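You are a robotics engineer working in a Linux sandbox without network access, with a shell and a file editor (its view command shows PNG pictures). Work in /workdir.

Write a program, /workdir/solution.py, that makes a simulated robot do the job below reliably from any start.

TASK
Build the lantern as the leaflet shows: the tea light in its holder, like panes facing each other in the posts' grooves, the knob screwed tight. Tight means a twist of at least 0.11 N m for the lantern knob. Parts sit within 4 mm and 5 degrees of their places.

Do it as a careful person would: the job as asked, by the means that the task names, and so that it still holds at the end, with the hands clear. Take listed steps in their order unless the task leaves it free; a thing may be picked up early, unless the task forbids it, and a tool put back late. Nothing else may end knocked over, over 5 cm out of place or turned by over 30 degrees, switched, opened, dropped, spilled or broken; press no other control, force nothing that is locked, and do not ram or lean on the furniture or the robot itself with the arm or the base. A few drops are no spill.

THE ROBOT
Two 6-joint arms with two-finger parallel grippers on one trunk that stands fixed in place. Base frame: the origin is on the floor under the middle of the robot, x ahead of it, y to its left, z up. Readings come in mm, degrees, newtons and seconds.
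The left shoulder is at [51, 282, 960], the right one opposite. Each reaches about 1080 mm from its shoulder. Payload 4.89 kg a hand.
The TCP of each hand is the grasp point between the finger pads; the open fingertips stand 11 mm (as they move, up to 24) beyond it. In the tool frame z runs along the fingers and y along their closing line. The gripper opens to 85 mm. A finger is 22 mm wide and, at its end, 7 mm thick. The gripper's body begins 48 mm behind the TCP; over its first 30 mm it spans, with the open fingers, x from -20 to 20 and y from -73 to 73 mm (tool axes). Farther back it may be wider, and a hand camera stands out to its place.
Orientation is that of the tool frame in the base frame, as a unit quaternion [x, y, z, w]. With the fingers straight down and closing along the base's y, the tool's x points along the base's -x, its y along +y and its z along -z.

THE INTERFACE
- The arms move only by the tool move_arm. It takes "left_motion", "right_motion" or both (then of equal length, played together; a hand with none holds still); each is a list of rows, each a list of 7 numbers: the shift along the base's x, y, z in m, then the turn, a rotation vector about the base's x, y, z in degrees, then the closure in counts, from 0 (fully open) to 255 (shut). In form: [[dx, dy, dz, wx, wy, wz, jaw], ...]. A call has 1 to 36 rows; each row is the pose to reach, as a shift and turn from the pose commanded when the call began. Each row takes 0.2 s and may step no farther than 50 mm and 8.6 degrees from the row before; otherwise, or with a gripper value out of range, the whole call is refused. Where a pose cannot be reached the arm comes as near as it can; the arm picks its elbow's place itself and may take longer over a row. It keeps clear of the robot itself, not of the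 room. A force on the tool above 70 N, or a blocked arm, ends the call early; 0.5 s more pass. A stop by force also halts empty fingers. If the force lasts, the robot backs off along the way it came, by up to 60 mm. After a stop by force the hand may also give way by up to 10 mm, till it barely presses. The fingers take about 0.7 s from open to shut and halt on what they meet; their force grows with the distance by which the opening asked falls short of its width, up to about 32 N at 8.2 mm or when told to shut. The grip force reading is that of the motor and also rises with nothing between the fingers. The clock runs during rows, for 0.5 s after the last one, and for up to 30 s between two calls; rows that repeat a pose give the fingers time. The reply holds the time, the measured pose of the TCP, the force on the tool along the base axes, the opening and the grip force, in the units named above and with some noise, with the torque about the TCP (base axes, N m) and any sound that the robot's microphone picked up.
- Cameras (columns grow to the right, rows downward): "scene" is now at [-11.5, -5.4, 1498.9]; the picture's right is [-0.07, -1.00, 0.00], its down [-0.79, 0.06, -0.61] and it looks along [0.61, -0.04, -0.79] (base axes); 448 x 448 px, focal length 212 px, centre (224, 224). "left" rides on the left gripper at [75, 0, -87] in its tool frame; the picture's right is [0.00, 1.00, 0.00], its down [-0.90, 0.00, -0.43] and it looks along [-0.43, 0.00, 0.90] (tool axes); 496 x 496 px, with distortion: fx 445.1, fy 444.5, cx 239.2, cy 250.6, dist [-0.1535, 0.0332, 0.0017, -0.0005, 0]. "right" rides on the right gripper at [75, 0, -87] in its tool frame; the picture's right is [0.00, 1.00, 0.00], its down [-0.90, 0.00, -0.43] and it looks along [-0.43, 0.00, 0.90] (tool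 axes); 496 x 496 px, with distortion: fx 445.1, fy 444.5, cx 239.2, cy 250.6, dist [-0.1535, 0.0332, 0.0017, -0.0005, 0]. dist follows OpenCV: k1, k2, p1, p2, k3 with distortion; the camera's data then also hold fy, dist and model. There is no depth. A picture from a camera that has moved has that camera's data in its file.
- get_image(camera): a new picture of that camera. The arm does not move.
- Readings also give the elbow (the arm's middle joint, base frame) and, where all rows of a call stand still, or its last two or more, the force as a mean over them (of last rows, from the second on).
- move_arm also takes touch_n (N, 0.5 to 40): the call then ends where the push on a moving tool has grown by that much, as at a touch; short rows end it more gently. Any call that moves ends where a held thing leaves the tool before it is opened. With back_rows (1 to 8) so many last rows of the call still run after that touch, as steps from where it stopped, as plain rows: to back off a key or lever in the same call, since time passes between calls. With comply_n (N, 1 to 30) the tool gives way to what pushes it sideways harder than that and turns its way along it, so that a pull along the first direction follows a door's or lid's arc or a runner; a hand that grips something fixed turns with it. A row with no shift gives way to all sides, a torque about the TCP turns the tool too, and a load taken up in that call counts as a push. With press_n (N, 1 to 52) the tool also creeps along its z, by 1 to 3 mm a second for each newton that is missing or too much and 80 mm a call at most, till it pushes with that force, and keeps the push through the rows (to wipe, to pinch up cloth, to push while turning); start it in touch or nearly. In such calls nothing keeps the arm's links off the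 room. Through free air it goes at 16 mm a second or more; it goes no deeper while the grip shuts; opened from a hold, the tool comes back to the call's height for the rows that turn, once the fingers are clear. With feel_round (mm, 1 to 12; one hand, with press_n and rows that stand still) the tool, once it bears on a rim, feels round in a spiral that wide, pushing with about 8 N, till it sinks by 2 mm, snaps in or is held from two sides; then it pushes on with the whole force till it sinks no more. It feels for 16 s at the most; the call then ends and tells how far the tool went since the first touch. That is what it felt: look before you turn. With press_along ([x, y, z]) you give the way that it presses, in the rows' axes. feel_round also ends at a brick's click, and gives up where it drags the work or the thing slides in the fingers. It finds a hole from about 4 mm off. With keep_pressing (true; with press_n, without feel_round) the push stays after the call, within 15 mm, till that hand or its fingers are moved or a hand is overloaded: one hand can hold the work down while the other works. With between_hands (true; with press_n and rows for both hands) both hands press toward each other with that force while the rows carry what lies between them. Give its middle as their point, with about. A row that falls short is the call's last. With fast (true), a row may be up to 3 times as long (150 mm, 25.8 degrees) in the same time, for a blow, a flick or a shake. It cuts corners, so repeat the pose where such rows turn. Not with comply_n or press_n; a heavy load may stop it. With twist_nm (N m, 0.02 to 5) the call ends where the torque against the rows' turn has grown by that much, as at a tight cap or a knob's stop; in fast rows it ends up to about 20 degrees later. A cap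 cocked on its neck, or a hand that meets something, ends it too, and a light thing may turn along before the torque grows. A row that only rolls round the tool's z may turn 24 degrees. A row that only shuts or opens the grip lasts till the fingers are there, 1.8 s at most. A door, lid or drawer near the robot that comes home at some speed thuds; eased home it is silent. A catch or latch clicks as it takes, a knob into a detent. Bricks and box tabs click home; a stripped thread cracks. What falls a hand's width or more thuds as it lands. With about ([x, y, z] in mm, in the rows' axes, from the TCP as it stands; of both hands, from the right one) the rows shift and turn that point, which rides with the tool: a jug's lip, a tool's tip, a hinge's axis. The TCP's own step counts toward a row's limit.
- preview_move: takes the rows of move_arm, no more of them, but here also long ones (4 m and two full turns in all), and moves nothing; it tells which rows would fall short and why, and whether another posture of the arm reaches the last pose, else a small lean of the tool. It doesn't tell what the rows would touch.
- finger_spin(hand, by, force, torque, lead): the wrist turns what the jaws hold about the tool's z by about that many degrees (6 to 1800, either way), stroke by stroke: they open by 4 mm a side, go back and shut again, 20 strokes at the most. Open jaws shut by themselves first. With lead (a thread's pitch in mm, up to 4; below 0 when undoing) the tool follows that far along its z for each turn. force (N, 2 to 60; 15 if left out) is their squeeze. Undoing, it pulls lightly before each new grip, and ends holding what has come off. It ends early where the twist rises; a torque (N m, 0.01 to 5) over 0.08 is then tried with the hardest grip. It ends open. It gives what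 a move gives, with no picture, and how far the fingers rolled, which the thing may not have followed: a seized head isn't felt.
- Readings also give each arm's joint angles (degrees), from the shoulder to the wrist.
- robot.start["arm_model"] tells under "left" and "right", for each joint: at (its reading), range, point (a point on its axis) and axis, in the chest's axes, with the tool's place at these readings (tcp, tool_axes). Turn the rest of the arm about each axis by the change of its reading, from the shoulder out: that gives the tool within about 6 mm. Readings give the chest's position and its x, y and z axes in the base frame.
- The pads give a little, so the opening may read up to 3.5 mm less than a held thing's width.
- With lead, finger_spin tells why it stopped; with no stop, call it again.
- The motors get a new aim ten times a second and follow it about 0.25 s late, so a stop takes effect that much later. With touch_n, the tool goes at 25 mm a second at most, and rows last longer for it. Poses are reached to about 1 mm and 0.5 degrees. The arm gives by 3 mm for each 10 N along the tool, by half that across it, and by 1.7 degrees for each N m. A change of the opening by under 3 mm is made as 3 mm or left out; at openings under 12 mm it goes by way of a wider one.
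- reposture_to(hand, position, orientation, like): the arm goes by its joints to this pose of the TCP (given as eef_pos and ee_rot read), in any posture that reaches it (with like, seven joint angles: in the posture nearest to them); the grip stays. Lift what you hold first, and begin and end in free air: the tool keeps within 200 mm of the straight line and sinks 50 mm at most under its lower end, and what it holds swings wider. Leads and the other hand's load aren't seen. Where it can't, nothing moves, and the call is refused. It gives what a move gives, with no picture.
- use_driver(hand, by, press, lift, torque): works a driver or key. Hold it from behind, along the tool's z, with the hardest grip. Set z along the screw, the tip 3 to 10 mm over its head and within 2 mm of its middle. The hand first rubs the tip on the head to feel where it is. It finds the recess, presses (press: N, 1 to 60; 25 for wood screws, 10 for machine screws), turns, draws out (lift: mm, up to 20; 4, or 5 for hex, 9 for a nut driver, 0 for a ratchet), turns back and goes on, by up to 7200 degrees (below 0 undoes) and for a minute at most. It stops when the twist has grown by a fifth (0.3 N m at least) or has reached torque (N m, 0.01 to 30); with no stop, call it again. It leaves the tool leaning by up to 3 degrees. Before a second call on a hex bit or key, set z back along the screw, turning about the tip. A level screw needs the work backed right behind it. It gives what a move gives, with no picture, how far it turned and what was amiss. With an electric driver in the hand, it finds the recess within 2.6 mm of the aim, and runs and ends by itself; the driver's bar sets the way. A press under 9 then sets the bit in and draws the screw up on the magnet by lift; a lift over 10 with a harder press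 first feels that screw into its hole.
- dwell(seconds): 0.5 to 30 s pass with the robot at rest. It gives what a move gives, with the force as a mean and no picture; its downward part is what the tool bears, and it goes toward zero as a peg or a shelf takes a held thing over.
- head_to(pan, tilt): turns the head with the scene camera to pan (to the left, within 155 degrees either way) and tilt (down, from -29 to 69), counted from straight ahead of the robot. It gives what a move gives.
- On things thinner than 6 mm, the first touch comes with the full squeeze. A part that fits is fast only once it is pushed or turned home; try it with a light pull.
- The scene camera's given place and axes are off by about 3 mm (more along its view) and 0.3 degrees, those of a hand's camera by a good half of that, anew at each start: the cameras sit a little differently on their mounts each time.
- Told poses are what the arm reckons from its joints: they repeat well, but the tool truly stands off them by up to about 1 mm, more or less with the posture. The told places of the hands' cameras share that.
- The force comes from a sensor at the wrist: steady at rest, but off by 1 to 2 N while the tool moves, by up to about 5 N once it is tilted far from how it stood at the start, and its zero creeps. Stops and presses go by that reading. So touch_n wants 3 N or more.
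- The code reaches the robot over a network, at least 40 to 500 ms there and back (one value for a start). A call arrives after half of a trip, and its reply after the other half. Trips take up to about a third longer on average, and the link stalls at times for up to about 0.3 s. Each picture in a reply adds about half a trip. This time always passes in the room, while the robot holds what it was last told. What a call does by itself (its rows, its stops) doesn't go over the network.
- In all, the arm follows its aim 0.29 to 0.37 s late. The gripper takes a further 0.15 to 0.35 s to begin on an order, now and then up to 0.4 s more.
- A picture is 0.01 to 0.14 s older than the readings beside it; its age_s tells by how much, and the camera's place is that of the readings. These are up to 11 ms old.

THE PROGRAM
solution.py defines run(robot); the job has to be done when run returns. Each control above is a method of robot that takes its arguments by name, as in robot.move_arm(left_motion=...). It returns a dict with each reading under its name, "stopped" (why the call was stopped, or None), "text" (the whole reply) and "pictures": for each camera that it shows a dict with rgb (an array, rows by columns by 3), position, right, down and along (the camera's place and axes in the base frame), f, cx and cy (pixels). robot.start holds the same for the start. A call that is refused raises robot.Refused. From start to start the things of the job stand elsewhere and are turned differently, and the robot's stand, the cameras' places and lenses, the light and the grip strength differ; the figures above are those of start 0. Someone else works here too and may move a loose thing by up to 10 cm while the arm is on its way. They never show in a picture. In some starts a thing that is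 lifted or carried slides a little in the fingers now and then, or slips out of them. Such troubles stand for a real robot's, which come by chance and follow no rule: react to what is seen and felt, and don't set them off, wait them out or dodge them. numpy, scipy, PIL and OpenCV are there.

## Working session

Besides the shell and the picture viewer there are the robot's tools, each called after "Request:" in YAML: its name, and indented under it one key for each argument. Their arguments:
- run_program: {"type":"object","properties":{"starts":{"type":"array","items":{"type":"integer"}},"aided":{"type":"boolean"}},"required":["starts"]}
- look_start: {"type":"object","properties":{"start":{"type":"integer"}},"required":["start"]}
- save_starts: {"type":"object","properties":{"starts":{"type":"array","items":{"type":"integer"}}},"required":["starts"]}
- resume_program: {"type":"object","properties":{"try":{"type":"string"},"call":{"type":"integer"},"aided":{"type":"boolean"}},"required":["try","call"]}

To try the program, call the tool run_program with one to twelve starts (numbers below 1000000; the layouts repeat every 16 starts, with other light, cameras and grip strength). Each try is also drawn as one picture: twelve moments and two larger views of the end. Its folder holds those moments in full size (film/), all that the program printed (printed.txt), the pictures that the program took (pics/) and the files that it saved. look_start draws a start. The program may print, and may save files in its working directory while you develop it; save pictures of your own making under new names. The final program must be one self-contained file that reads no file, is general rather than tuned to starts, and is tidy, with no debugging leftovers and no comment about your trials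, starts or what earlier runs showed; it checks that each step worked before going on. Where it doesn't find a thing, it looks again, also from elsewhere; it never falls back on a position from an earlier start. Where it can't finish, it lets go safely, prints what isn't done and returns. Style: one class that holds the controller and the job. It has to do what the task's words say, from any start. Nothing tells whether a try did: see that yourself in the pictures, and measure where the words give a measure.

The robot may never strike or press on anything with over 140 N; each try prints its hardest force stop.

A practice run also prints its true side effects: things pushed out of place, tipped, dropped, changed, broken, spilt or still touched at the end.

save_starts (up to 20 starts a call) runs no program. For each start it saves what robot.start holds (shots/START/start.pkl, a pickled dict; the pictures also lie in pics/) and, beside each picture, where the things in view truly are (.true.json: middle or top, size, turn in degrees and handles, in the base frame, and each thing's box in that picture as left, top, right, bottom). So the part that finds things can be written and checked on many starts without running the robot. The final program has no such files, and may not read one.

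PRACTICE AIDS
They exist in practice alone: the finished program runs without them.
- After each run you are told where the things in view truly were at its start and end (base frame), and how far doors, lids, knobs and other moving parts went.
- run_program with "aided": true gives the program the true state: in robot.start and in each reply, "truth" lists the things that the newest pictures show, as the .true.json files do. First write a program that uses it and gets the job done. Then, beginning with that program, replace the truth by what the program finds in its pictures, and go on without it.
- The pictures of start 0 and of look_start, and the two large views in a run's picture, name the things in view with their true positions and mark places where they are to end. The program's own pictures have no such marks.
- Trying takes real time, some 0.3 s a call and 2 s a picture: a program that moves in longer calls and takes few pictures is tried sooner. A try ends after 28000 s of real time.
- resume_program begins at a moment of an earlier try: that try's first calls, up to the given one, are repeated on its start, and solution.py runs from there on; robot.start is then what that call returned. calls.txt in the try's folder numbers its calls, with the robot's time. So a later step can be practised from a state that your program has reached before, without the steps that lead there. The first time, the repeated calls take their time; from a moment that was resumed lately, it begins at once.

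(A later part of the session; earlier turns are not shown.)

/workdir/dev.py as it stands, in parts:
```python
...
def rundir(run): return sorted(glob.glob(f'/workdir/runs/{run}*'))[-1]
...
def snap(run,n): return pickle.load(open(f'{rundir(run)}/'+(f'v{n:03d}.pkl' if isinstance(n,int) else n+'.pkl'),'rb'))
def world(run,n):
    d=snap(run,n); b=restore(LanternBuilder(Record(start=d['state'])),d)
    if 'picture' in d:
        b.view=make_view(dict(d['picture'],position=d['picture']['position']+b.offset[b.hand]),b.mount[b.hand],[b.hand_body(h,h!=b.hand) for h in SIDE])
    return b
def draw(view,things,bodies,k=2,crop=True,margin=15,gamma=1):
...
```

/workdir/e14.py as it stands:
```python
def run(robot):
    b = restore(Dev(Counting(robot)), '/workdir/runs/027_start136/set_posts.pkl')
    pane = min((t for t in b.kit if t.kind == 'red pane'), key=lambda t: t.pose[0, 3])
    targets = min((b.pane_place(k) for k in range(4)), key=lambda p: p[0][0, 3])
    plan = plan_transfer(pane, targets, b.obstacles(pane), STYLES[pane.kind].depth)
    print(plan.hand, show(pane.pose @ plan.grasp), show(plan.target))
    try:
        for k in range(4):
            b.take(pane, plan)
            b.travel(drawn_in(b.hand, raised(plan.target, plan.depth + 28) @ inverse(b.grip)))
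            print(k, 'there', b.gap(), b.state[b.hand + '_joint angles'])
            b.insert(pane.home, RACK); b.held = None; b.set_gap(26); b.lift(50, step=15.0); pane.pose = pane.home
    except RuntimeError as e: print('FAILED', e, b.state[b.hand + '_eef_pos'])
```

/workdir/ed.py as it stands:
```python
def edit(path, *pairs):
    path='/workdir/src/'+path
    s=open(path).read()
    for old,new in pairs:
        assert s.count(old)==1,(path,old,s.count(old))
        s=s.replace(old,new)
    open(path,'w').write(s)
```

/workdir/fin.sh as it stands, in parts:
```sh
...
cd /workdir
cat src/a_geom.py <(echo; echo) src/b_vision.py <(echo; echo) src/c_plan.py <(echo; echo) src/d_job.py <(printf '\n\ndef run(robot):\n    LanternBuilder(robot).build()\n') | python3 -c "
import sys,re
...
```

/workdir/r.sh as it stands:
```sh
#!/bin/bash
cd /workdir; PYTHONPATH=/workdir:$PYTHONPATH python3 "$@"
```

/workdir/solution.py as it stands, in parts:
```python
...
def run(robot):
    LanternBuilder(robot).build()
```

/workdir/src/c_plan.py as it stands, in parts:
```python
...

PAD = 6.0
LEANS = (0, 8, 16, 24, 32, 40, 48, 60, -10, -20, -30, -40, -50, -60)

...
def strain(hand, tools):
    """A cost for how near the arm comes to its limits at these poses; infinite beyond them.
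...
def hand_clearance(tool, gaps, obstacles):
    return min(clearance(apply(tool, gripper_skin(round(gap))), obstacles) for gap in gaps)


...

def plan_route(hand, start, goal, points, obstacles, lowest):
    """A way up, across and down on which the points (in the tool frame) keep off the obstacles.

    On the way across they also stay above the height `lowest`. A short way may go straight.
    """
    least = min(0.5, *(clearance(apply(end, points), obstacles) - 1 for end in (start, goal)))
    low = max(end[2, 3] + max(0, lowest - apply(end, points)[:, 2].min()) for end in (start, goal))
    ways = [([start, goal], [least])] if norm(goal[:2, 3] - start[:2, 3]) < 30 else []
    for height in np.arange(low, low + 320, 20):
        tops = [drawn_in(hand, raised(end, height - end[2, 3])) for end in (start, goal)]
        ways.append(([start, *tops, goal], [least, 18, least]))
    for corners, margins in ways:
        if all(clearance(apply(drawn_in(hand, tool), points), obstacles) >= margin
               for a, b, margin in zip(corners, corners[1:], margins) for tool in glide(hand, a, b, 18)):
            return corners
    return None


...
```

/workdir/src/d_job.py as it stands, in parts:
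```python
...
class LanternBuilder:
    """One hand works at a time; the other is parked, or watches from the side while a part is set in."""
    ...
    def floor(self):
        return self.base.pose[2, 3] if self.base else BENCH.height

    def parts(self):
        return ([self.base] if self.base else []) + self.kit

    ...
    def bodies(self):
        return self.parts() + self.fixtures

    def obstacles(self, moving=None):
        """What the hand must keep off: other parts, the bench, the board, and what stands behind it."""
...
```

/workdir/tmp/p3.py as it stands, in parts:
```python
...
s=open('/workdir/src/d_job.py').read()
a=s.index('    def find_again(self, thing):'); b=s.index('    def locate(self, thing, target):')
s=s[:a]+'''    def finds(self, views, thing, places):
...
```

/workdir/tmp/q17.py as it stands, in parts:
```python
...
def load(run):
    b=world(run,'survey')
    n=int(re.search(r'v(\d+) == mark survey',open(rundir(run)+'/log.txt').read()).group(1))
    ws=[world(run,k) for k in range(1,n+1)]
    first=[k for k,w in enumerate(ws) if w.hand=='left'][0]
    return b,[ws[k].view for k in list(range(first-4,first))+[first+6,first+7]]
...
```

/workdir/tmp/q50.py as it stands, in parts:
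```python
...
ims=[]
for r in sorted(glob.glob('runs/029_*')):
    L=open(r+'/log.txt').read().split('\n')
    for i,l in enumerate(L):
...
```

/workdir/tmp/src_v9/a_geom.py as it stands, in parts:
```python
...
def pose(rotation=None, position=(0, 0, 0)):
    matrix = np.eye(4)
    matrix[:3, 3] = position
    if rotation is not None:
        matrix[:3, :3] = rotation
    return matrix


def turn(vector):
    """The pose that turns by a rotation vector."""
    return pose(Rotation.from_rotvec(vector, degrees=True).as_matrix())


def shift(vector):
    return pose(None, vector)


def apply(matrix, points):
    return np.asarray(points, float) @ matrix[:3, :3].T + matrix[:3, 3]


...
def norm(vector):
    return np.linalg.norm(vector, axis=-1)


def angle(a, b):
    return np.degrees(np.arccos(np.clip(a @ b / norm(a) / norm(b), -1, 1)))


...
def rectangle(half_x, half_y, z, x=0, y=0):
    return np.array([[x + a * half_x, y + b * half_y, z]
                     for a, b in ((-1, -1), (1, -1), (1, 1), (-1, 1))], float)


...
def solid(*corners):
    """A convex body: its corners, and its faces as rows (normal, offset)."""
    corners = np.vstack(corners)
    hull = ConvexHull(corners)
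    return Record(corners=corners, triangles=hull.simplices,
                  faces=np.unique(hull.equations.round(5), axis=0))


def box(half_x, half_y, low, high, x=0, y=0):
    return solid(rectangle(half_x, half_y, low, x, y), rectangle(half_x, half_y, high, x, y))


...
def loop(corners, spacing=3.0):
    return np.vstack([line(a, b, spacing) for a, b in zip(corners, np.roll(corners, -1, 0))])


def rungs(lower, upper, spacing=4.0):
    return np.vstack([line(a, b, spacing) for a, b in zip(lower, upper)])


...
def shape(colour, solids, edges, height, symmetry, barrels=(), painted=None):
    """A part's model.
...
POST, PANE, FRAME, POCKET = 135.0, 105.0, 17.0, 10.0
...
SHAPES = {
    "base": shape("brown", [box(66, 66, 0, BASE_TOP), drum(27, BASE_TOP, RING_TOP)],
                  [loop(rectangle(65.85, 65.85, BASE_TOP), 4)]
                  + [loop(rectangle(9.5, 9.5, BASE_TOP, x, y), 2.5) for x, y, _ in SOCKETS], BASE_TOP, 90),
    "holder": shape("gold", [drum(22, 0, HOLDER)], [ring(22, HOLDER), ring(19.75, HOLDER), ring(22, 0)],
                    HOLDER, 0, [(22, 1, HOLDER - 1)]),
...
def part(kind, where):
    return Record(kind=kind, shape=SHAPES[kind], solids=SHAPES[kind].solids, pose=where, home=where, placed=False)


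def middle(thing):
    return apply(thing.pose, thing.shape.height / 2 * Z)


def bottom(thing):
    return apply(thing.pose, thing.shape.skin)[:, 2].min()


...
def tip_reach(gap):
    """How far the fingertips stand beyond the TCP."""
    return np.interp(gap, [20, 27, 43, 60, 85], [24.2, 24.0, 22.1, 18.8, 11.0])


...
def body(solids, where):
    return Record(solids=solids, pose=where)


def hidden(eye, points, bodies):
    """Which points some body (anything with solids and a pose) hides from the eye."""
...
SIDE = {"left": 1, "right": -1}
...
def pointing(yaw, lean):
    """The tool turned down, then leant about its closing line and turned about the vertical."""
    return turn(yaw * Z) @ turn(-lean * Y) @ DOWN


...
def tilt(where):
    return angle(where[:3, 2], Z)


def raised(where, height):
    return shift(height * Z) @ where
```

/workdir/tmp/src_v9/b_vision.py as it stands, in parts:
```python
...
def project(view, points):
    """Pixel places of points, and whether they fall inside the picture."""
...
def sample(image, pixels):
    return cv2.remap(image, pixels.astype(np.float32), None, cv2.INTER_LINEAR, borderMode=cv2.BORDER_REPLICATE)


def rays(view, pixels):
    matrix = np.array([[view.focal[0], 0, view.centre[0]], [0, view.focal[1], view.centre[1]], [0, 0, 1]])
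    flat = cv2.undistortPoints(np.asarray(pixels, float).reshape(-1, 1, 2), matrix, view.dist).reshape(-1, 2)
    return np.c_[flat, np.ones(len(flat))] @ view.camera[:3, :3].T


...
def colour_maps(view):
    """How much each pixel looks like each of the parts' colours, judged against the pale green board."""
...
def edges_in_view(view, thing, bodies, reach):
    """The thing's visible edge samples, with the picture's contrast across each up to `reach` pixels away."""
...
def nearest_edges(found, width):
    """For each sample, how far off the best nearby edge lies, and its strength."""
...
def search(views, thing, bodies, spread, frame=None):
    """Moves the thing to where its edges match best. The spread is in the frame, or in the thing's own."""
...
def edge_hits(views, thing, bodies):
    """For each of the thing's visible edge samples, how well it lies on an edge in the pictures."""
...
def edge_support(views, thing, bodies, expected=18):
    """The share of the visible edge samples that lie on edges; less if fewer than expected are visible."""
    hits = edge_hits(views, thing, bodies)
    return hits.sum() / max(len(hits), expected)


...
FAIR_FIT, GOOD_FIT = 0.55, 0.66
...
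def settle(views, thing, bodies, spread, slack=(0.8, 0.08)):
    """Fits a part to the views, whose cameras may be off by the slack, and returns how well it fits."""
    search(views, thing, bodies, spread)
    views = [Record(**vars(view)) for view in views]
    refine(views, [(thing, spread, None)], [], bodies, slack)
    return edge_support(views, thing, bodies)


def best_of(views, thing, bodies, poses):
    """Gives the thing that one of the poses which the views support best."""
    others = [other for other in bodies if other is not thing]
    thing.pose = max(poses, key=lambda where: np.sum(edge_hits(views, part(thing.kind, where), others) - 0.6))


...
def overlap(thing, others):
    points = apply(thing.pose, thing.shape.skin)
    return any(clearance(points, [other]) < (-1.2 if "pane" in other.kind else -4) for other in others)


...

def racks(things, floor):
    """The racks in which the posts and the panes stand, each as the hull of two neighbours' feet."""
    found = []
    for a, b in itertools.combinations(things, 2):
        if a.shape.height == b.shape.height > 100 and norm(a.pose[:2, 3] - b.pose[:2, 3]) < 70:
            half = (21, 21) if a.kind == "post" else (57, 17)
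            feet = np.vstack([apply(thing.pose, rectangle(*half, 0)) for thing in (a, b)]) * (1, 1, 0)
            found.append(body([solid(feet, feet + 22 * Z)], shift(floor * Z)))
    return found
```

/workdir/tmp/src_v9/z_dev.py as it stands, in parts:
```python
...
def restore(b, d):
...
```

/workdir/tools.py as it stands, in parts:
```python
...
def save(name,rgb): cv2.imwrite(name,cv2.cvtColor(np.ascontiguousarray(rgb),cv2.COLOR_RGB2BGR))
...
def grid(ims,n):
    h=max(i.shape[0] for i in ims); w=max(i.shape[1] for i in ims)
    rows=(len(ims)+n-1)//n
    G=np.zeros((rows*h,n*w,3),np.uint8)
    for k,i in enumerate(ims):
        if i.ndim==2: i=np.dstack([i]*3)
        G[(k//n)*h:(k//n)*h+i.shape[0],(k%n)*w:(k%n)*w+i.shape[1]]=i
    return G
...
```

View /workdir/tmp/fallen2.png

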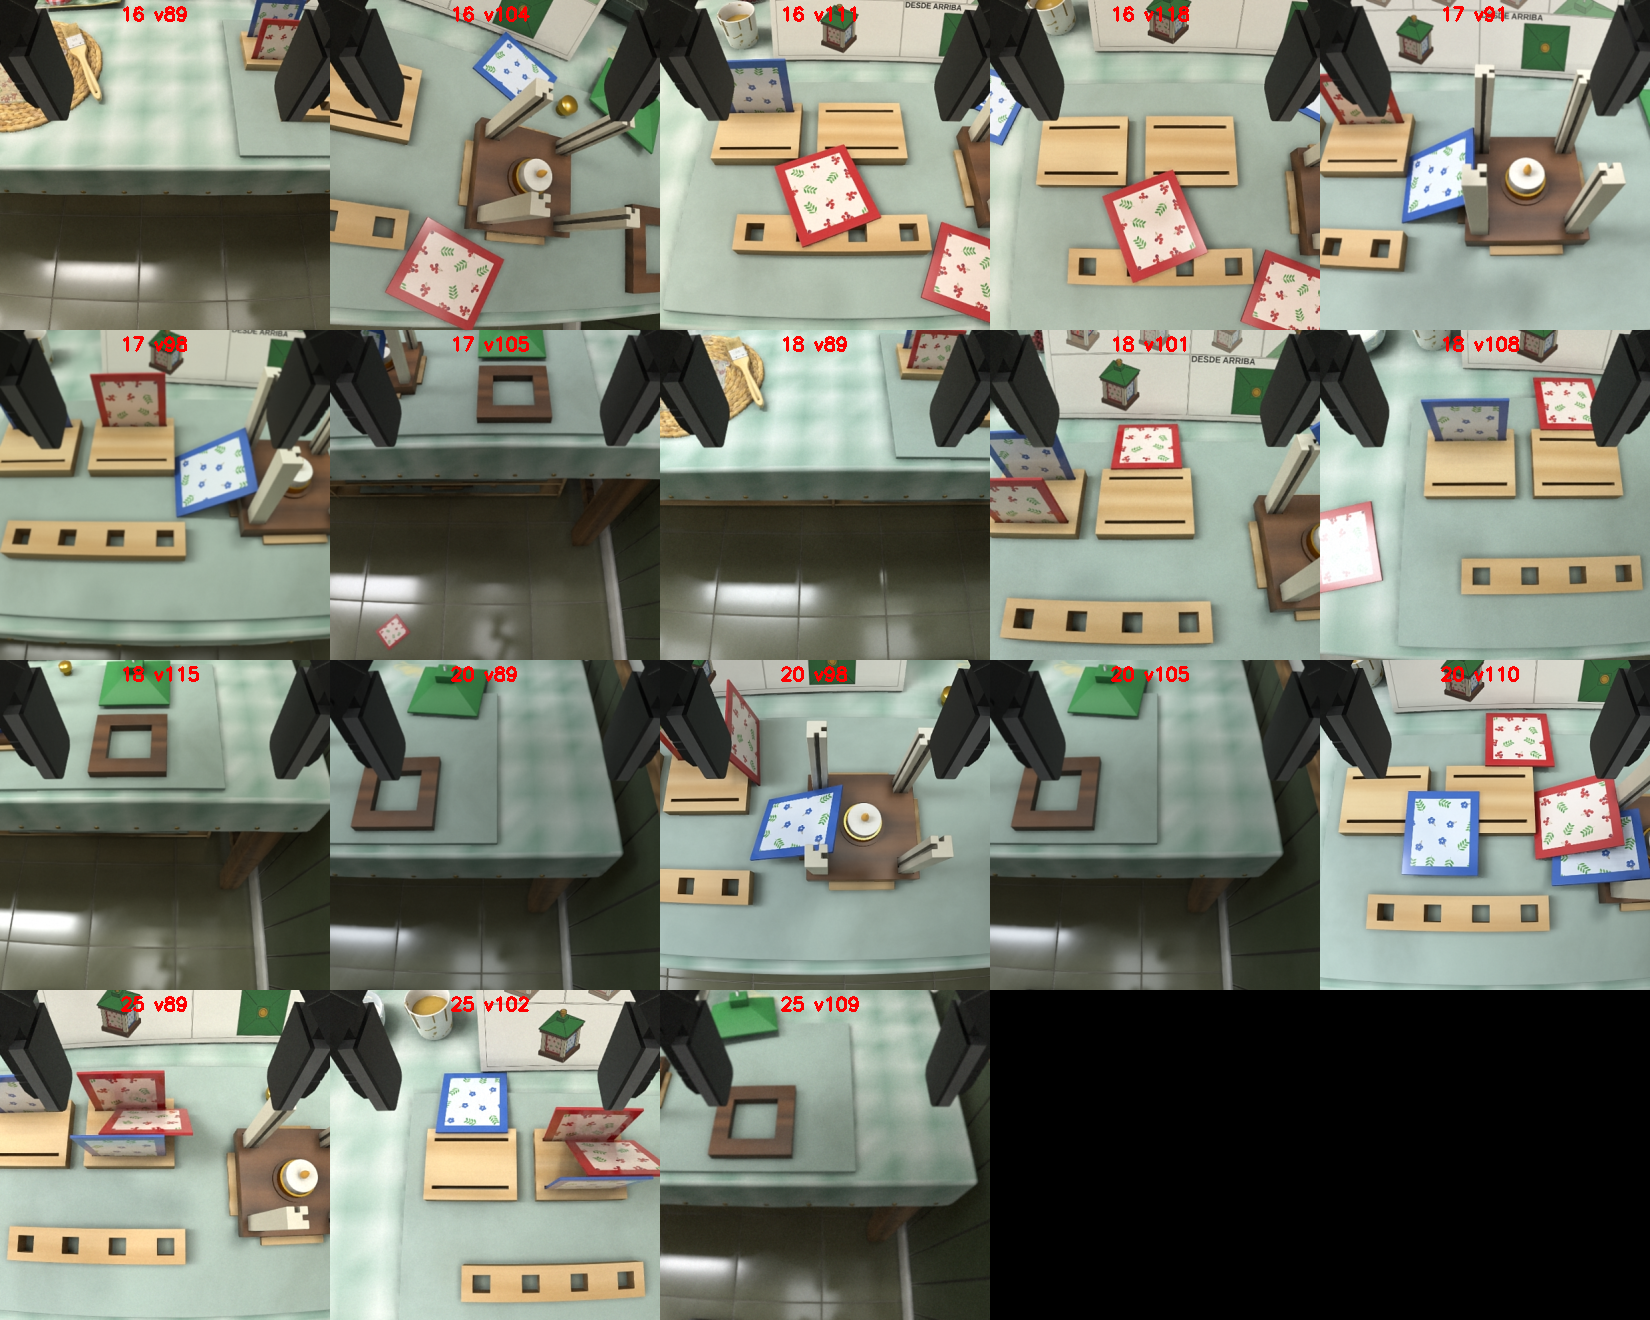

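```bash
cd /workdir && python3 - <<'PY'
from ed import edit
edit('b_vision.py',
('''def racks(things, floor):
''','''def pane_guesses(view, kind):
    """Poses of a pane that would explain the four-cornered outlines of its coloured border in a view."""
    maps = colour_maps(view)
    mask = (maps[SHAPES[kind].colour] * maps["open"] > 0.4).astype(np.uint8)
    for contour in cv2.findContours(mask, cv2.RETR_LIST, cv2.CHAIN_APPROX_SIMPLE)[0]:
        hull = cv2.convexHull(contour)
        corners = cv2.approxPolyDP(hull, 0.04 * cv2.arcLength(hull, True), True)
        if len(corners) != 4 or cv2.contourArea(hull) < 1200:
            continue
        seen = rays(view, corners) @ view.camera[:3, :3]
        border = 10 if cv2.contourArea(contour, True) > 0 else 0
        for first in (0, 1):
            model = np.roll(rectangle(45 - border, PANE / 2 - border, 0), first, 0)
            _, turns, places, _ = cv2.solvePnPGeneric(model, seen[:, :2].copy(), np.eye(3), None,
                                                      flags=cv2.SOLVEPNP_IPPE)
            for vector, place in zip(turns, places):
                face = view.camera @ shift(place[:, 0]) @ turn(np.degrees(vector[:, 0]))
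                yield face @ turn(-90 * X) @ shift(-PANE / 2 * Z)


def toppled_panes(views, kind, known, fixtures, floor):
    """The panes of a kind, other than the known ones, that the views show lying or leaning in any way."""
    for where in (where for view in views for where in pane_guesses(view, kind)):
        pane = part(kind, where)
        if -35 < bottom(pane) - floor < POST + 30 and all(norm(middle(pane) - middle(other)) > 20 for other in known):
            settle(views, pane, known + fixtures, np.array([4, 4, 12, 7, 7, 4]))
            support = settle(views, pane, known + fixtures, np.full(6, 2.0))
            if support > GOOD_FIT and bottom(pane) > floor - 15 and not overlap(pane, known):
                yield pane


def racks(things, floor):
'''))
PY
cat > tmp/q51.py <<'PY'
from dev import *
import re,sys
ims=[]; cases={}
for r in sorted(glob.glob('runs/029_*')):
    L=open(r+'/log.txt').read().split('\n'); run=r.split('/')[-1]
    for i,l in enumerate(L):
        if 'DROPPED' in l:
            n=int(re.search(r' v(\d+) ',l).group(1)); kind=re.search(r'DROPPED (\w+ pane)',l).group(1)
            views=[]; b=None
            for k in range(n+1,n+7):
                try: w=world(run,k)
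                except Exception: break
                if w.held is not None: break
                views.append(w.view); b=b or w
            if not views: continue
            lost=max((t for t in b.kit if t.kind==kind),key=lambda t:t.pose[2,3]); others=[t for t in b.parts() if t is not lost]
            for j in range(len(views)-1):
                vs=views[max(0,j-1):j+2]; t0=time.time()
                found=list(toppled_panes(vs,kind,others,b.fixtures,b.floor()))
                found=[f for f in found if sum(edge_support([v],f,others+b.fixtures)>FAIR_FIT for v in vs)>=2]
                if found: break
            print(run,n,kind,len(views),j,len(found),round(time.time()-t0,1))
            if found:
                best_of(vs,lost,b.bodies(),[f.pose for f in found])
                print('    ',[ (middle(f).round(1),round(tilt(f.pose@turn(90*X)))) for f in found][:4],'bottom',round(bottom(lost)-b.floor(),1),round(edge_support(vs,lost,b.bodies()),2))
                v=max(vs,key=lambda v:len(edge_hits([v],lost,b.bodies())))
                im=draw(v,[lost],b.bodies(),2,margin=25)[:330,:330].copy(); cv2.putText(im,f'{run[-2:]} v{n+1}',(10,20),0,.6,(255,0,0),2); ims.append(im)
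                cases[run,n+1]=(kind,lost.pose)
pickle.dump(cases,open('tmp/cases.pkl','wb'))
save('tmp/fallen3.png',grid(ims,5))
PY
./r.sh tmp/q51.py
```

```text
029_start16 88 blue pane 6 4 1 3.5
     [(array([907.6, 200.9, 795.8]), 140)] bottom -11.1 0.8
029_start16 103 red pane 6 0 3 3.0
     [(array([601.5, -16.6, 770.6]), 179), (array([611. , -20.6, 769.9]), 179), (array([611. , -20.6, 770. ]), 179)] bottom -1.5 0.95
029_start16 110 red pane 6 0 5 6.5
     [(array([704.2, 146.4, 790. ]), 177), (array([704.2, 146.4, 790.1]), 177), (array([611.4, -21.4, 767.1]), 177), (array([704.2, 146.4, 790. ]), 177)] bottom 16.9 0.98
029_start16 117 blue pane 4 2 0 0.1
029_start17 90 blue pane 6 0 3 4.5
     [(array([838. , -99.6, 797.5]), 145), (array([838. , -99.6, 797.5]), 145), (array([838. , -99.6, 797.6]), 145)] bottom -2.5 0.81
029_start17 97 red pane 6 4 0 1.0
029_start17 104 blue pane 6 2 2 5.0
     [(array([837.3, -98.9, 797.7]), 146), (array([837.3, -98.8, 797.7]), 146)] bottom -2.0 0.76
029_start18 88 blue pane 6 4 0 2.5
029_start18 100 red pane 6 0 4 1.5
     [(array([939. , 100.6, 774.8]), 164), (array([939. , 100.6, 774.8]), 164), (array([939. , 100.6, 774.8]), 164), (array([939. , 100.6, 774.8]), 164)] bottom -9.7 0.99
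029_start18 107 red pane 6 1 2 1.1
     [(array([938.8, 100.6, 774.7]), 164), (array([938.9, 100.6, 774.6]), 164)] bottom -9.9 0.94
029_start18 114 blue pane 6 4 0 3.1
029_start20 88 blue pane 6 1 1 3.3
     [(array([679.6,  74.6, 806.8]), 147)] bottom -1.0 0.93
029_start20 97 red pane 6 1 1 1.8
     [(array([748.2, 179.1, 872.1]), 85)] bottom 48.7 0.64
029_start20 104 red pane 6 1 2 2.8
     [(array([717.1,  98.4, 801.5]), 145), (array([717.1,  98.4, 801.5]), 145)] bottom -2.4 0.93
029_start20 109 blue pane 4 0 5 7.1
     [(array([702.8, 257.3, 786.6]), 180), (array([702.8, 257.3, 786.7]), 179), (array([699.2, 257.5, 785.5]), 154), (array([702.8, 257.3, 786.7]), 180)] bottom 15.7 0.98
029_start25 88 red pane 6 4 1 2.6
     [(array([740.1, 122.4, 829.9]), 126)] bottom 17.8 0.82
029_start25 101 blue pane 6 0 4 1.4
     [(array([830.9, 284. , 775.6]), 164), (array([830.9, 284. , 775.5]), 164), (array([830.8, 284. , 775.6]), 164), (array([830.7, 284. , 775.8]), 164)] bottom -9.2 0.99
029_start25 108 red pane 6 4 0 0.1
```

View /workdir/tmp/fallen3.png

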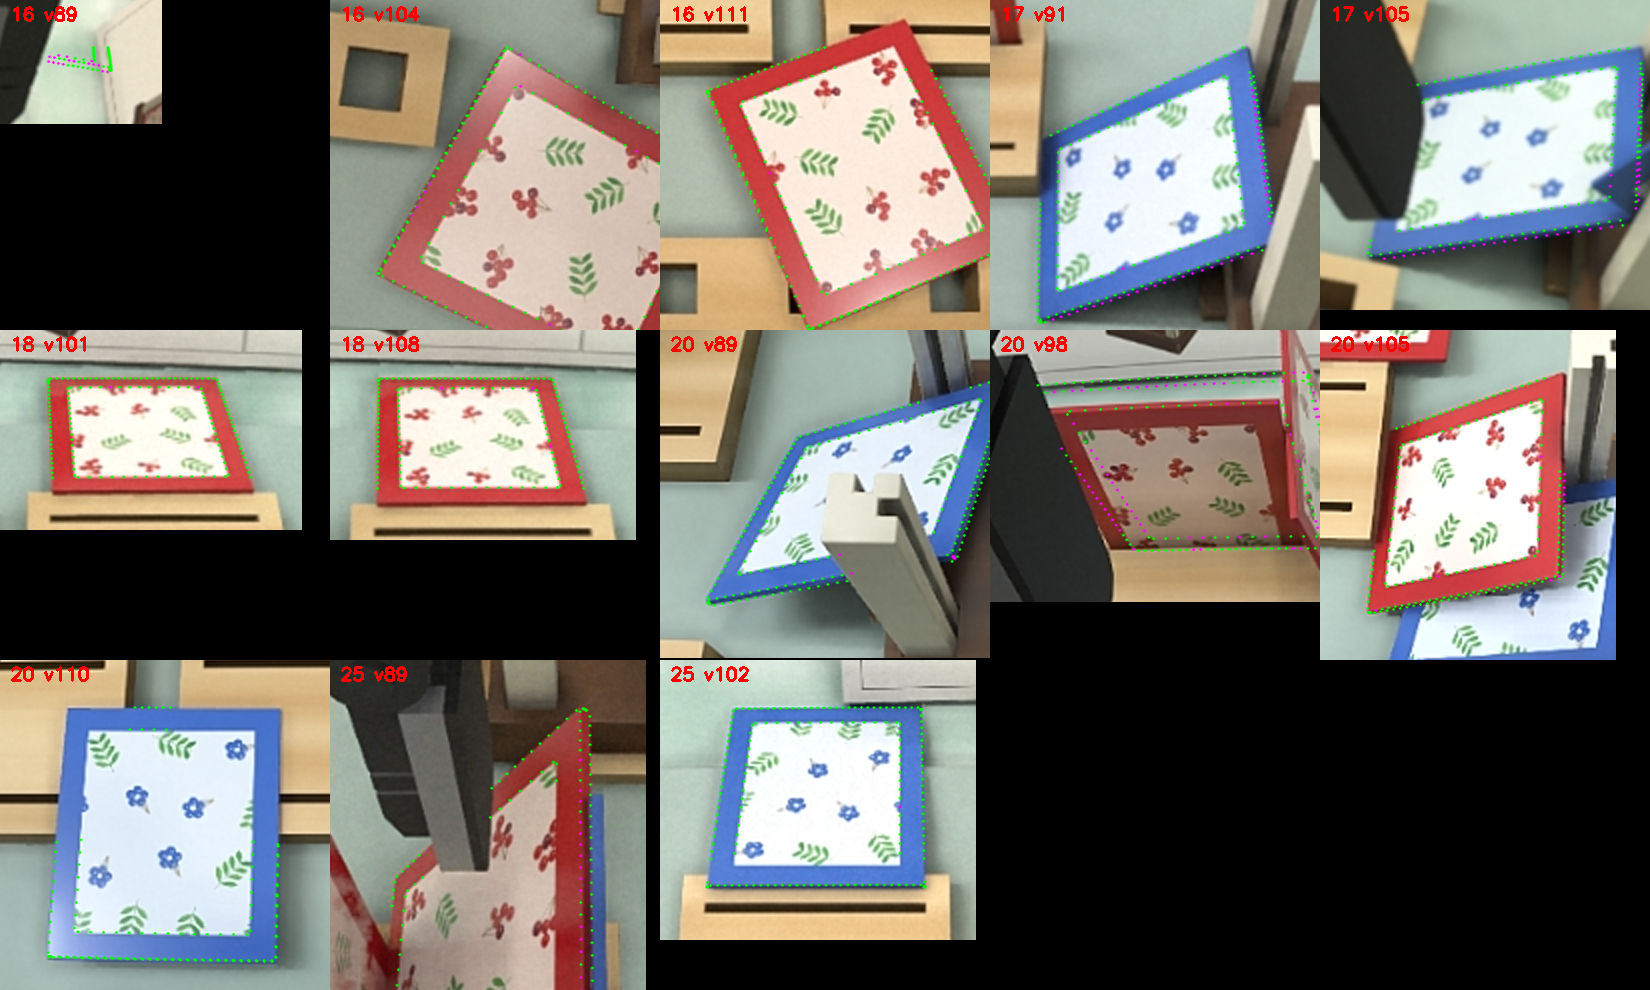

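```bash
cd /workdir && cat > tmp/q52.py <<'PY'
from dev import *
def face(view,where,side):
    u,v=np.meshgrid(np.arange(-45,45,.6)*side,np.arange(PANE,0,-.6))
    px,ins=project(view,apply(where,np.stack([u,np.full_like(u,-1.5*side),v],-1)))
    return sample(view.image,px).astype(np.uint8)
ims=[]
for run in ('027_start136','029_start20','029_start16'):
    best={}
    for f in sorted(glob.glob(rundir(run)+'/v*.pkl')):
        n=int(f[-7:-4])
        if n<20 or (run>'029' and n>86): continue
        b=world(run,n)
        for k,t in enumerate(b.kit):
            if 'pane' not in t.kind or t is b.held: continue
            eye=b.view.camera[:3,3]; loc=apply(inverse(t.pose),eye)-52*Z; side=1 if loc[1]<0 else -1
            pts=apply(t.pose,[(x,-2*side,z) for x in(-30,0,30) for z in (30,60,90)])
            sc=abs(loc[1])/norm(loc)*(project(b.view,pts)[1]&~hidden(eye,pts,[o for o in b.bodies() if o is not t]+b.view.hands)).mean()**3
            facing=round(float(np.degrees(np.arctan2(*((t.pose[:3,1]*-side)[1::-1])))/90))
            key=(t.kind,k,side)
            if sc>best.get(key,(0.3,))[0]: best[key]=(sc,face(b.view,t.pose,side),n,facing)
    for key in sorted(best):
        im=best[key][1].copy(); cv2.putText(im,f'{run[-3:]} k{key[1]} s{key[2]}',(5,12),0,.45,(255,255,255),1); ims.append(im)
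save('tmp/prints.png',grid(ims,8))
# racks
b=world('029_start16',118); v=b.view
P=sorted([t.home for t in b.kit if 'pane' in t.kind],key=lambda h:(round(h[1,3]/50),h[0,3])); Q=sorted([t.home for t in b.kit if 'post' in t.kind],key=lambda h:h[1,3])
print([h[:3,3].round(1) for h in P+Q])
def rack(c,hx,hy,h):
    m=shape('brown',[box(hx,hy,0,h)],[loop(rectangle(hx,hy,h)),loop(rectangle(hx,hy,0.3)),rungs(rectangle(hx,hy,0),rectangle(hx,hy,h))],h,180)
    return Record(kind='x',shape=m,solids=m.solids,pose=shift((c[0],c[1],b.floor())))
vs=[world('029_start16',n).view for n in (118,119,120,121)]+[world('029_start18',n).view for n in ()]
for name,c,rs in (('pane',(P[0][:3,3]+P[1][:3,3])/2,(range(42,50),range(54,63),range(13,24))),('post',np.mean([h[:3,3] for h in Q],0),(range(17,24),range(99,108),range(17,26)))):
    cur=[r[len(r)//2] for r in rs]
    for it in range(3):
        for i in range(3):
            def sc(val):
                q=list(cur); q[i]=val; t=rack(c,*q); s=0;n=0
                for v in vs:
                    f=edges_in_view(v,t,[],3)
                    if f: m,w=nearest_edges(f,1.0); s+=(w*np.exp(-(m/.8)**2)).sum(); n+=len(m)
                return s/n
            cur[i]=max(rs[i],key=sc)
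    print(name,cur,sc(cur[2]))
PY
./r.sh tmp/q52.py
```

```text
[array([825.1, 235.8, 769. ]), array([655. ,  56.1, 769. ]), array([655.5, 111.6, 769. ]), array([655.9, 167.5, 769. ]), array([654.9, 220.9, 769. ])]Traceback (most recent call last):
  File "/workdir/tmp/q52.py", line 32, in <module>
    for name,c,rs in (('pane',(P[0][:3,3]+P[1][:3,3])/2,(range(42,50),range(54,63),range(13,24))),('post',np.mean([h[:3,3] for h in Q],0),(range(17,24),range(99,108),range(17,26)))):
                                          ~^^^
IndexError: list index out of range
```

View /workdir/tmp/prints.png

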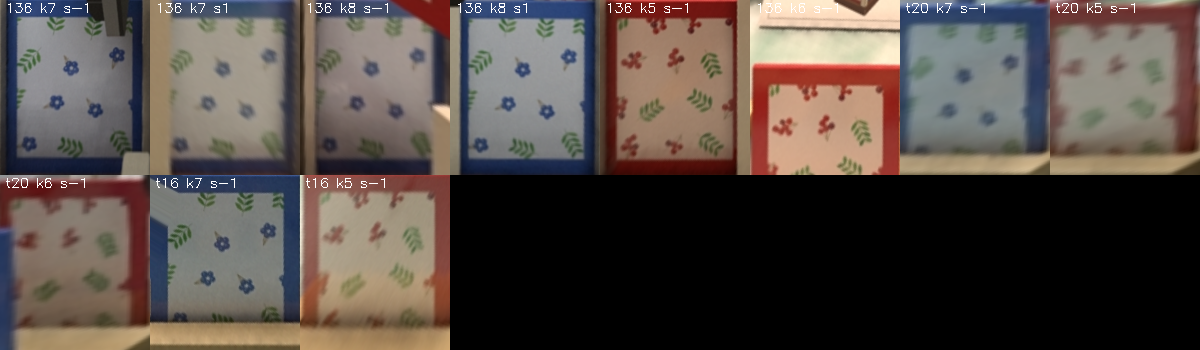

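```bash
cd /workdir && cat > tmp/q53.py <<'PY'
from dev import *
for run,ns in (('029_start16',(111,112,113,118,119,120,121)),('029_start18',(108,109,110,101,102))):
    b=restore(LanternBuilder(Record(start={})),snap(run,'survey'))
    P=sorted([t.home for t in b.kit if 'pane' in t.kind],key=lambda h:(round(h[1,3]/67),h[0,3])); Q=sorted([t.home for t in b.kit if 'post' in t.kind],key=lambda h:h[1,3])
    print([h[:3,3].round(1) for h in P+Q])
    def rack(c,hx,hy,h):
        m=shape('brown',[box(hx,hy,0,h)],[loop(rectangle(hx,hy,h)),loop(rectangle(hx,hy,0.3)),rungs(rectangle(hx,hy,0),rectangle(hx,hy,h))],h,180)
        return Record(kind='x',shape=m,solids=m.solids,pose=shift((c[0],c[1],b.floor())))
    vs=[world(run,n).view for n in ns]
    for name,c,rs in (('pane',(P[0][:3,3]+P[1][:3,3])/2,(range(42,50),range(54,63),range(13,24))),('post',np.mean([h[:3,3] for h in Q],0),(range(17,24),range(99,108),range(15,26)))):
        cur=[r[len(r)//2] for r in rs]
        for it in range(3):
            for i in range(3):
                def sc(val):
                    q=list(cur); q[i]=val; t=rack(c,*q); s=0;n=0
                    for v in vs:
                        f=edges_in_view(v,t,[],3)
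                        if f: m,w=nearest_edges(f,1.0); s+=(w*np.exp(-(m/.8)**2)).sum(); n+=len(m)
                    return s/n
                cur[i]=max(rs[i],key=sc)
        print(name,cur,[(h,round(sc(h),2)) for h in rs[2]])
PY
./r.sh tmp/q53.py
```

```text
Traceback (most recent call last):
  File "/workdir/tmp/q53.py", line 3, in <module>
    b=restore(LanternBuilder(Record(start={})),snap(run,'survey'))
              ~~~~~~~~~~~~~~^^^^^^^^^^^^^^^^^^
  File "d_job", line 24, in __init__
    m,w=nearest_edges(f,1.0); px=project(view,f.points)[0]; allp.append(px)
                      ^^^^^^^^^^^^^^^
  File "d_job", line 35, in told
    ims=[]
    
KeyError: 'left_ee_rot'
```

```bash
cd /workdir && sed -i "s/b=restore(LanternBuilder(Record(start={})),snap(run,'survey'))/b=world(run,'survey')/" tmp/q53.py && ./r.sh tmp/q53.py
```

```text
[array([765.1, 101.1, 769. ]), array([825.3, 101. , 769. ]), array([765.7, 236.7, 769. ]), array([825.1, 235.8, 769. ]), array([655. ,  56.1, 769. ]), array([655.5, 111.6, 769. ]), array([655.9, 167.5, 769. ]), array([654.9, 220.9, 769. ])]
pane [45, 56, 18] [(13, np.float64(0.28)), (14, np.float64(0.31)), (15, np.float64(0.35)), (16, np.float64(0.44)), (17, np.float64(0.59)), (18, np.float64(0.59)), (19, np.float64(0.43)), (20, np.float64(0.32)), (21, np.float64(0.28)), (22, np.float64(0.26)), (23, np.float64(0.24))]
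post [20, 105, 21] [(15, np.float64(0.33)), (16, np.float64(0.36)), (17, np.float64(0.4)), (18, np.float64(0.45)), (19, np.float64(0.5)), (20, np.float64(0.56)), (21, np.float64(0.58)), (22, np.float64(0.56)), (23, np.float64(0.48)), (24, np.float64(0.4)), (25, np.float64(0.35))]
[array([877.1, 100.3, 768.8]), array([815.9, 100.5, 768.8]), array([815.2, 235. , 768.7]), array([876.5, 235.5, 768.8]), array([705.8,  55.3, 768.8]), array([705.6, 110.3, 768.8]), array([705.7, 165.4, 768.8]), array([705.7, 220.3, 768.8])]
pane [46, 56, 17] [(13, np.float64(0.4)), (14, np.float64(0.41)), (15, np.float64(0.45)), (16, np.float64(0.55)), (17, np.float64(0.67)), (18, np.float64(0.64)), (19, np.float64(0.49)), (20, np.float64(0.36)), (21, np.float64(0.32)), (22, np.float64(0.3)), (23, np.float64(0.3))]
post [20, 105, 20] [(15, np.float64(0.36)), (16, np.float64(0.41)), (17, np.float64(0.46)), (18, np.float64(0.53)), (19, np.float64(0.59)), (20, np.float64(0.62)), (21, np.float64(0.61)), (22, np.float64(0.52)), (23, np.float64(0.41)), (24, np.float64(0.33)), (25, np.float64(0.29))]
```

```bash
cd /workdir && python3 - <<'PY'
from ed import edit
edit('b_vision.py',
('''            half = (21, 21) if a.kind == "post" else (57, 17)
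            feet = np.vstack([apply(thing.pose, rectangle(*half, 0)) for thing in (a, b)]) * (1, 1, 0)
            found.append(body([solid(feet, feet + 22 * Z)], shift(floor * Z)))
''','''            half_x, half_y, height = (21, 21, 20.5) if a.kind == "post" else (56, 16, 17.0)
            feet = np.vstack([apply(thing.pose, rectangle(half_x, half_y, 0)) for thing in (a, b)]) * (1, 1, 0)
            found.append(body([solid(feet, feet + height * Z)], shift(floor * Z)))
'''))
edit('c_plan.py',
('''def plan_route(hand,''','''def pane_rims(pane):
    """Places along a pane's lower rim, as frames with x across it and z out of its upper face; each with its span."""
    face = pane.pose @ shift(PANE / 2 * Z) @ turn(-np.copysign(90, pane.pose[2, 1]) * X)
    for heading, along in itertools.product(range(0, 360, 90), (0, -12, 12, -24, 24, -36, 36)):
        span = PANE if heading % 180 else 90.0
        yield Record(frame=face @ turn(heading * Z) @ shift((-span / 2, along, -1.5)), span=span, along=along)


def hook(rim, slant, depth, roll):
    """The tool's way for slipping a slanting finger under a rim and tilting the pane up between the pads."""
    pad = rim.frame @ pointing(0, 90 - slant) @ shift((-HOOK_GAP / 2, 0, depth - tip_reach(HOOK_GAP)))
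    start, entry, under = (pad @ shift(back) @ turn(roll * Z) for back in ((3, 0, -45), (3, 0, -3), (0, 0, 0)))
    angles = np.radians(np.linspace(0, max(0, slant - 12), 8))
    arc = np.c_[rim.span * (1 - np.cos(angles)) + 2 + 6 * angles, 0 * angles, rim.span * np.sin(angles)]
    swing = [shift(rim.frame[:3, :3] @ step) @ under for step in arc]
    closed = rim.frame @ pointing(0, 90) @ shift((-1.5, 0, depth - tip_reach(3))) @ turn(roll * Z)
    return Record(start=start, entry=entry, swing=swing, closed=closed)


def plan_hook(pane, obstacles):
    """The easiest hand and way for picking a toppled pane up by a raised edge."""
    ways = []
    for rim, slant, depth, roll in itertools.product(pane_rims(pane), (0, 15, 30, 40, 50, 58), (16, 12, 9), (90, -90)):
        way = hook(rim, slant, depth, roll)
        for hand in SIDE:
            cost = strain(hand, [way.start, way.entry, way.swing[-1], raised(way.swing[-1], 60)])
            ways.append((cost + slant / 2 + 4 * (16 - depth) + abs(rim.along) / 3, hand, way))
    best = None
    for cost, hand, way in sorted(ways, key=lambda entry: entry[0]):
        if cost >= (best.cost if best else np.inf):
            break
        room = hand_clearance(way.entry, [HOOK_GAP], obstacles)
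        if room > 0.8:
            others = [way.start, way.swing[0], way.swing[3]] + [raised(way.swing[-1], z) for z in (0, 30, 60, 100)]
            room = min(room, *(hand_clearance(tool, [HOOK_GAP], obstacles) for tool in others))
        cost += 6 * max(0, 5 - room)
        if room > 0.8 and cost < (best.cost if best else np.inf):
            best = Record(cost=cost, hand=hand, **vars(way))
    return best


def plan_route(hand,'''),
('''PAD = 6.0
''','''PAD, HOOK_GAP = 6.0, 30
'''))
PY
cat > tmp/q54.py <<'PY'
from dev import *
cases=pickle.load(open('tmp/cases.pkl','rb'))
for (run,n),(kind,where) in cases.items():
    b=world(run,n); s=world(run,'survey'); b.fixtures=s.fixtures[:1]+racks(s.kit,s.floor())
    lost=max((t for t in b.kit if t.kind==kind),key=lambda t:t.pose[2,3]); lost.pose=where; t0=time.time()
    p=plan_hook(lost,b.obstacles(lost))
    print(run,n,middle(lost).round(),round(time.time()-t0,1),p and (p.hand,round(p.cost),'dir',p.entry[:3,2].round(2),'at',(inverse(lost.pose)@p.closed@shift(24*Z))[:3,3].round(),'slant',round(90-angle(p.entry[:3,2],lost.pose[:3,1])),'room',round(hand_clearance(p.entry,[30],b.obstacles(lost)),1)))
PY
./r.sh tmp/q54.py
```

```text
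029_start16 89 [908. 201. 796.] 0.5 ('left', 14, 'dir', array([ 0.21,  0.55, -0.81]), 'at', array([-0.,  0., 89.]), 'slant', -15, 'room', np.float64(15.9))
029_start16 104 [611. -21. 770.] 2.7 None
029_start16 111 [704. 146. 790.] 1.4 ('right', 44, 'dir', array([-0.27,  0.59, -0.76]), 'at', array([33.,  0., 52.]), 'slant', -50, 'room', np.float64(4.9))
029_start17 91 [ 838. -100.  798.] 0.6 ('right', 20, 'dir', array([ 0.  ,  0.26, -0.96]), 'at', array([ 0., -0., 89.]), 'slant', -40, 'room', np.float64(6.7))
029_start17 105 [837. -99. 798.] 0.6 ('right', 19, 'dir', array([ 0.01,  0.44, -0.9 ]), 'at', array([ 0.,  0., 89.]), 'slant', -30, 'room', np.float64(4.4))
029_start18 101 [939. 101. 775.] 0.9 None
029_start18 108 [939. 101. 775.] 0.9 None
029_start20 89 [680.  75. 807.] 0.9 ('right', 17, 'dir', array([ 0.63, -0.33, -0.7 ]), 'at', array([-29.,  -0.,  52.]), 'slant', -30, 'room', np.float64(7.3))
029_start20 98 [748. 179. 872.] 0.4 ('left', 3, 'dir', array([ 0.08, -0.05, -1.  ]), 'at', array([ 0., -0., 89.]), 'slant', 0, 'room', 20.0)
029_start20 105 [717.  98. 802.] 0.9 ('right', 27, 'dir', array([ 0.59, -0.43, -0.69]), 'at', array([-29.,   0.,  52.]), 'slant', -50, 'room', np.float64(6.1))
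029_start20 110 [703. 257. 787.] 2.7 ('left', 65, 'dir', array([ 0.01,  0.64, -0.77]), 'at', array([36., -0., 77.]), 'slant', -50, 'room', np.float64(4.9))
029_start25 89 [740. 122. 830.] 0.7 ('right', 14, 'dir', array([ 0.59, -0.  , -0.81]), 'at', array([36., -0., 89.]), 'slant', 0, 'room', np.float64(7.5))
029_start25 102 [831. 284. 776.] 1.3 None
```

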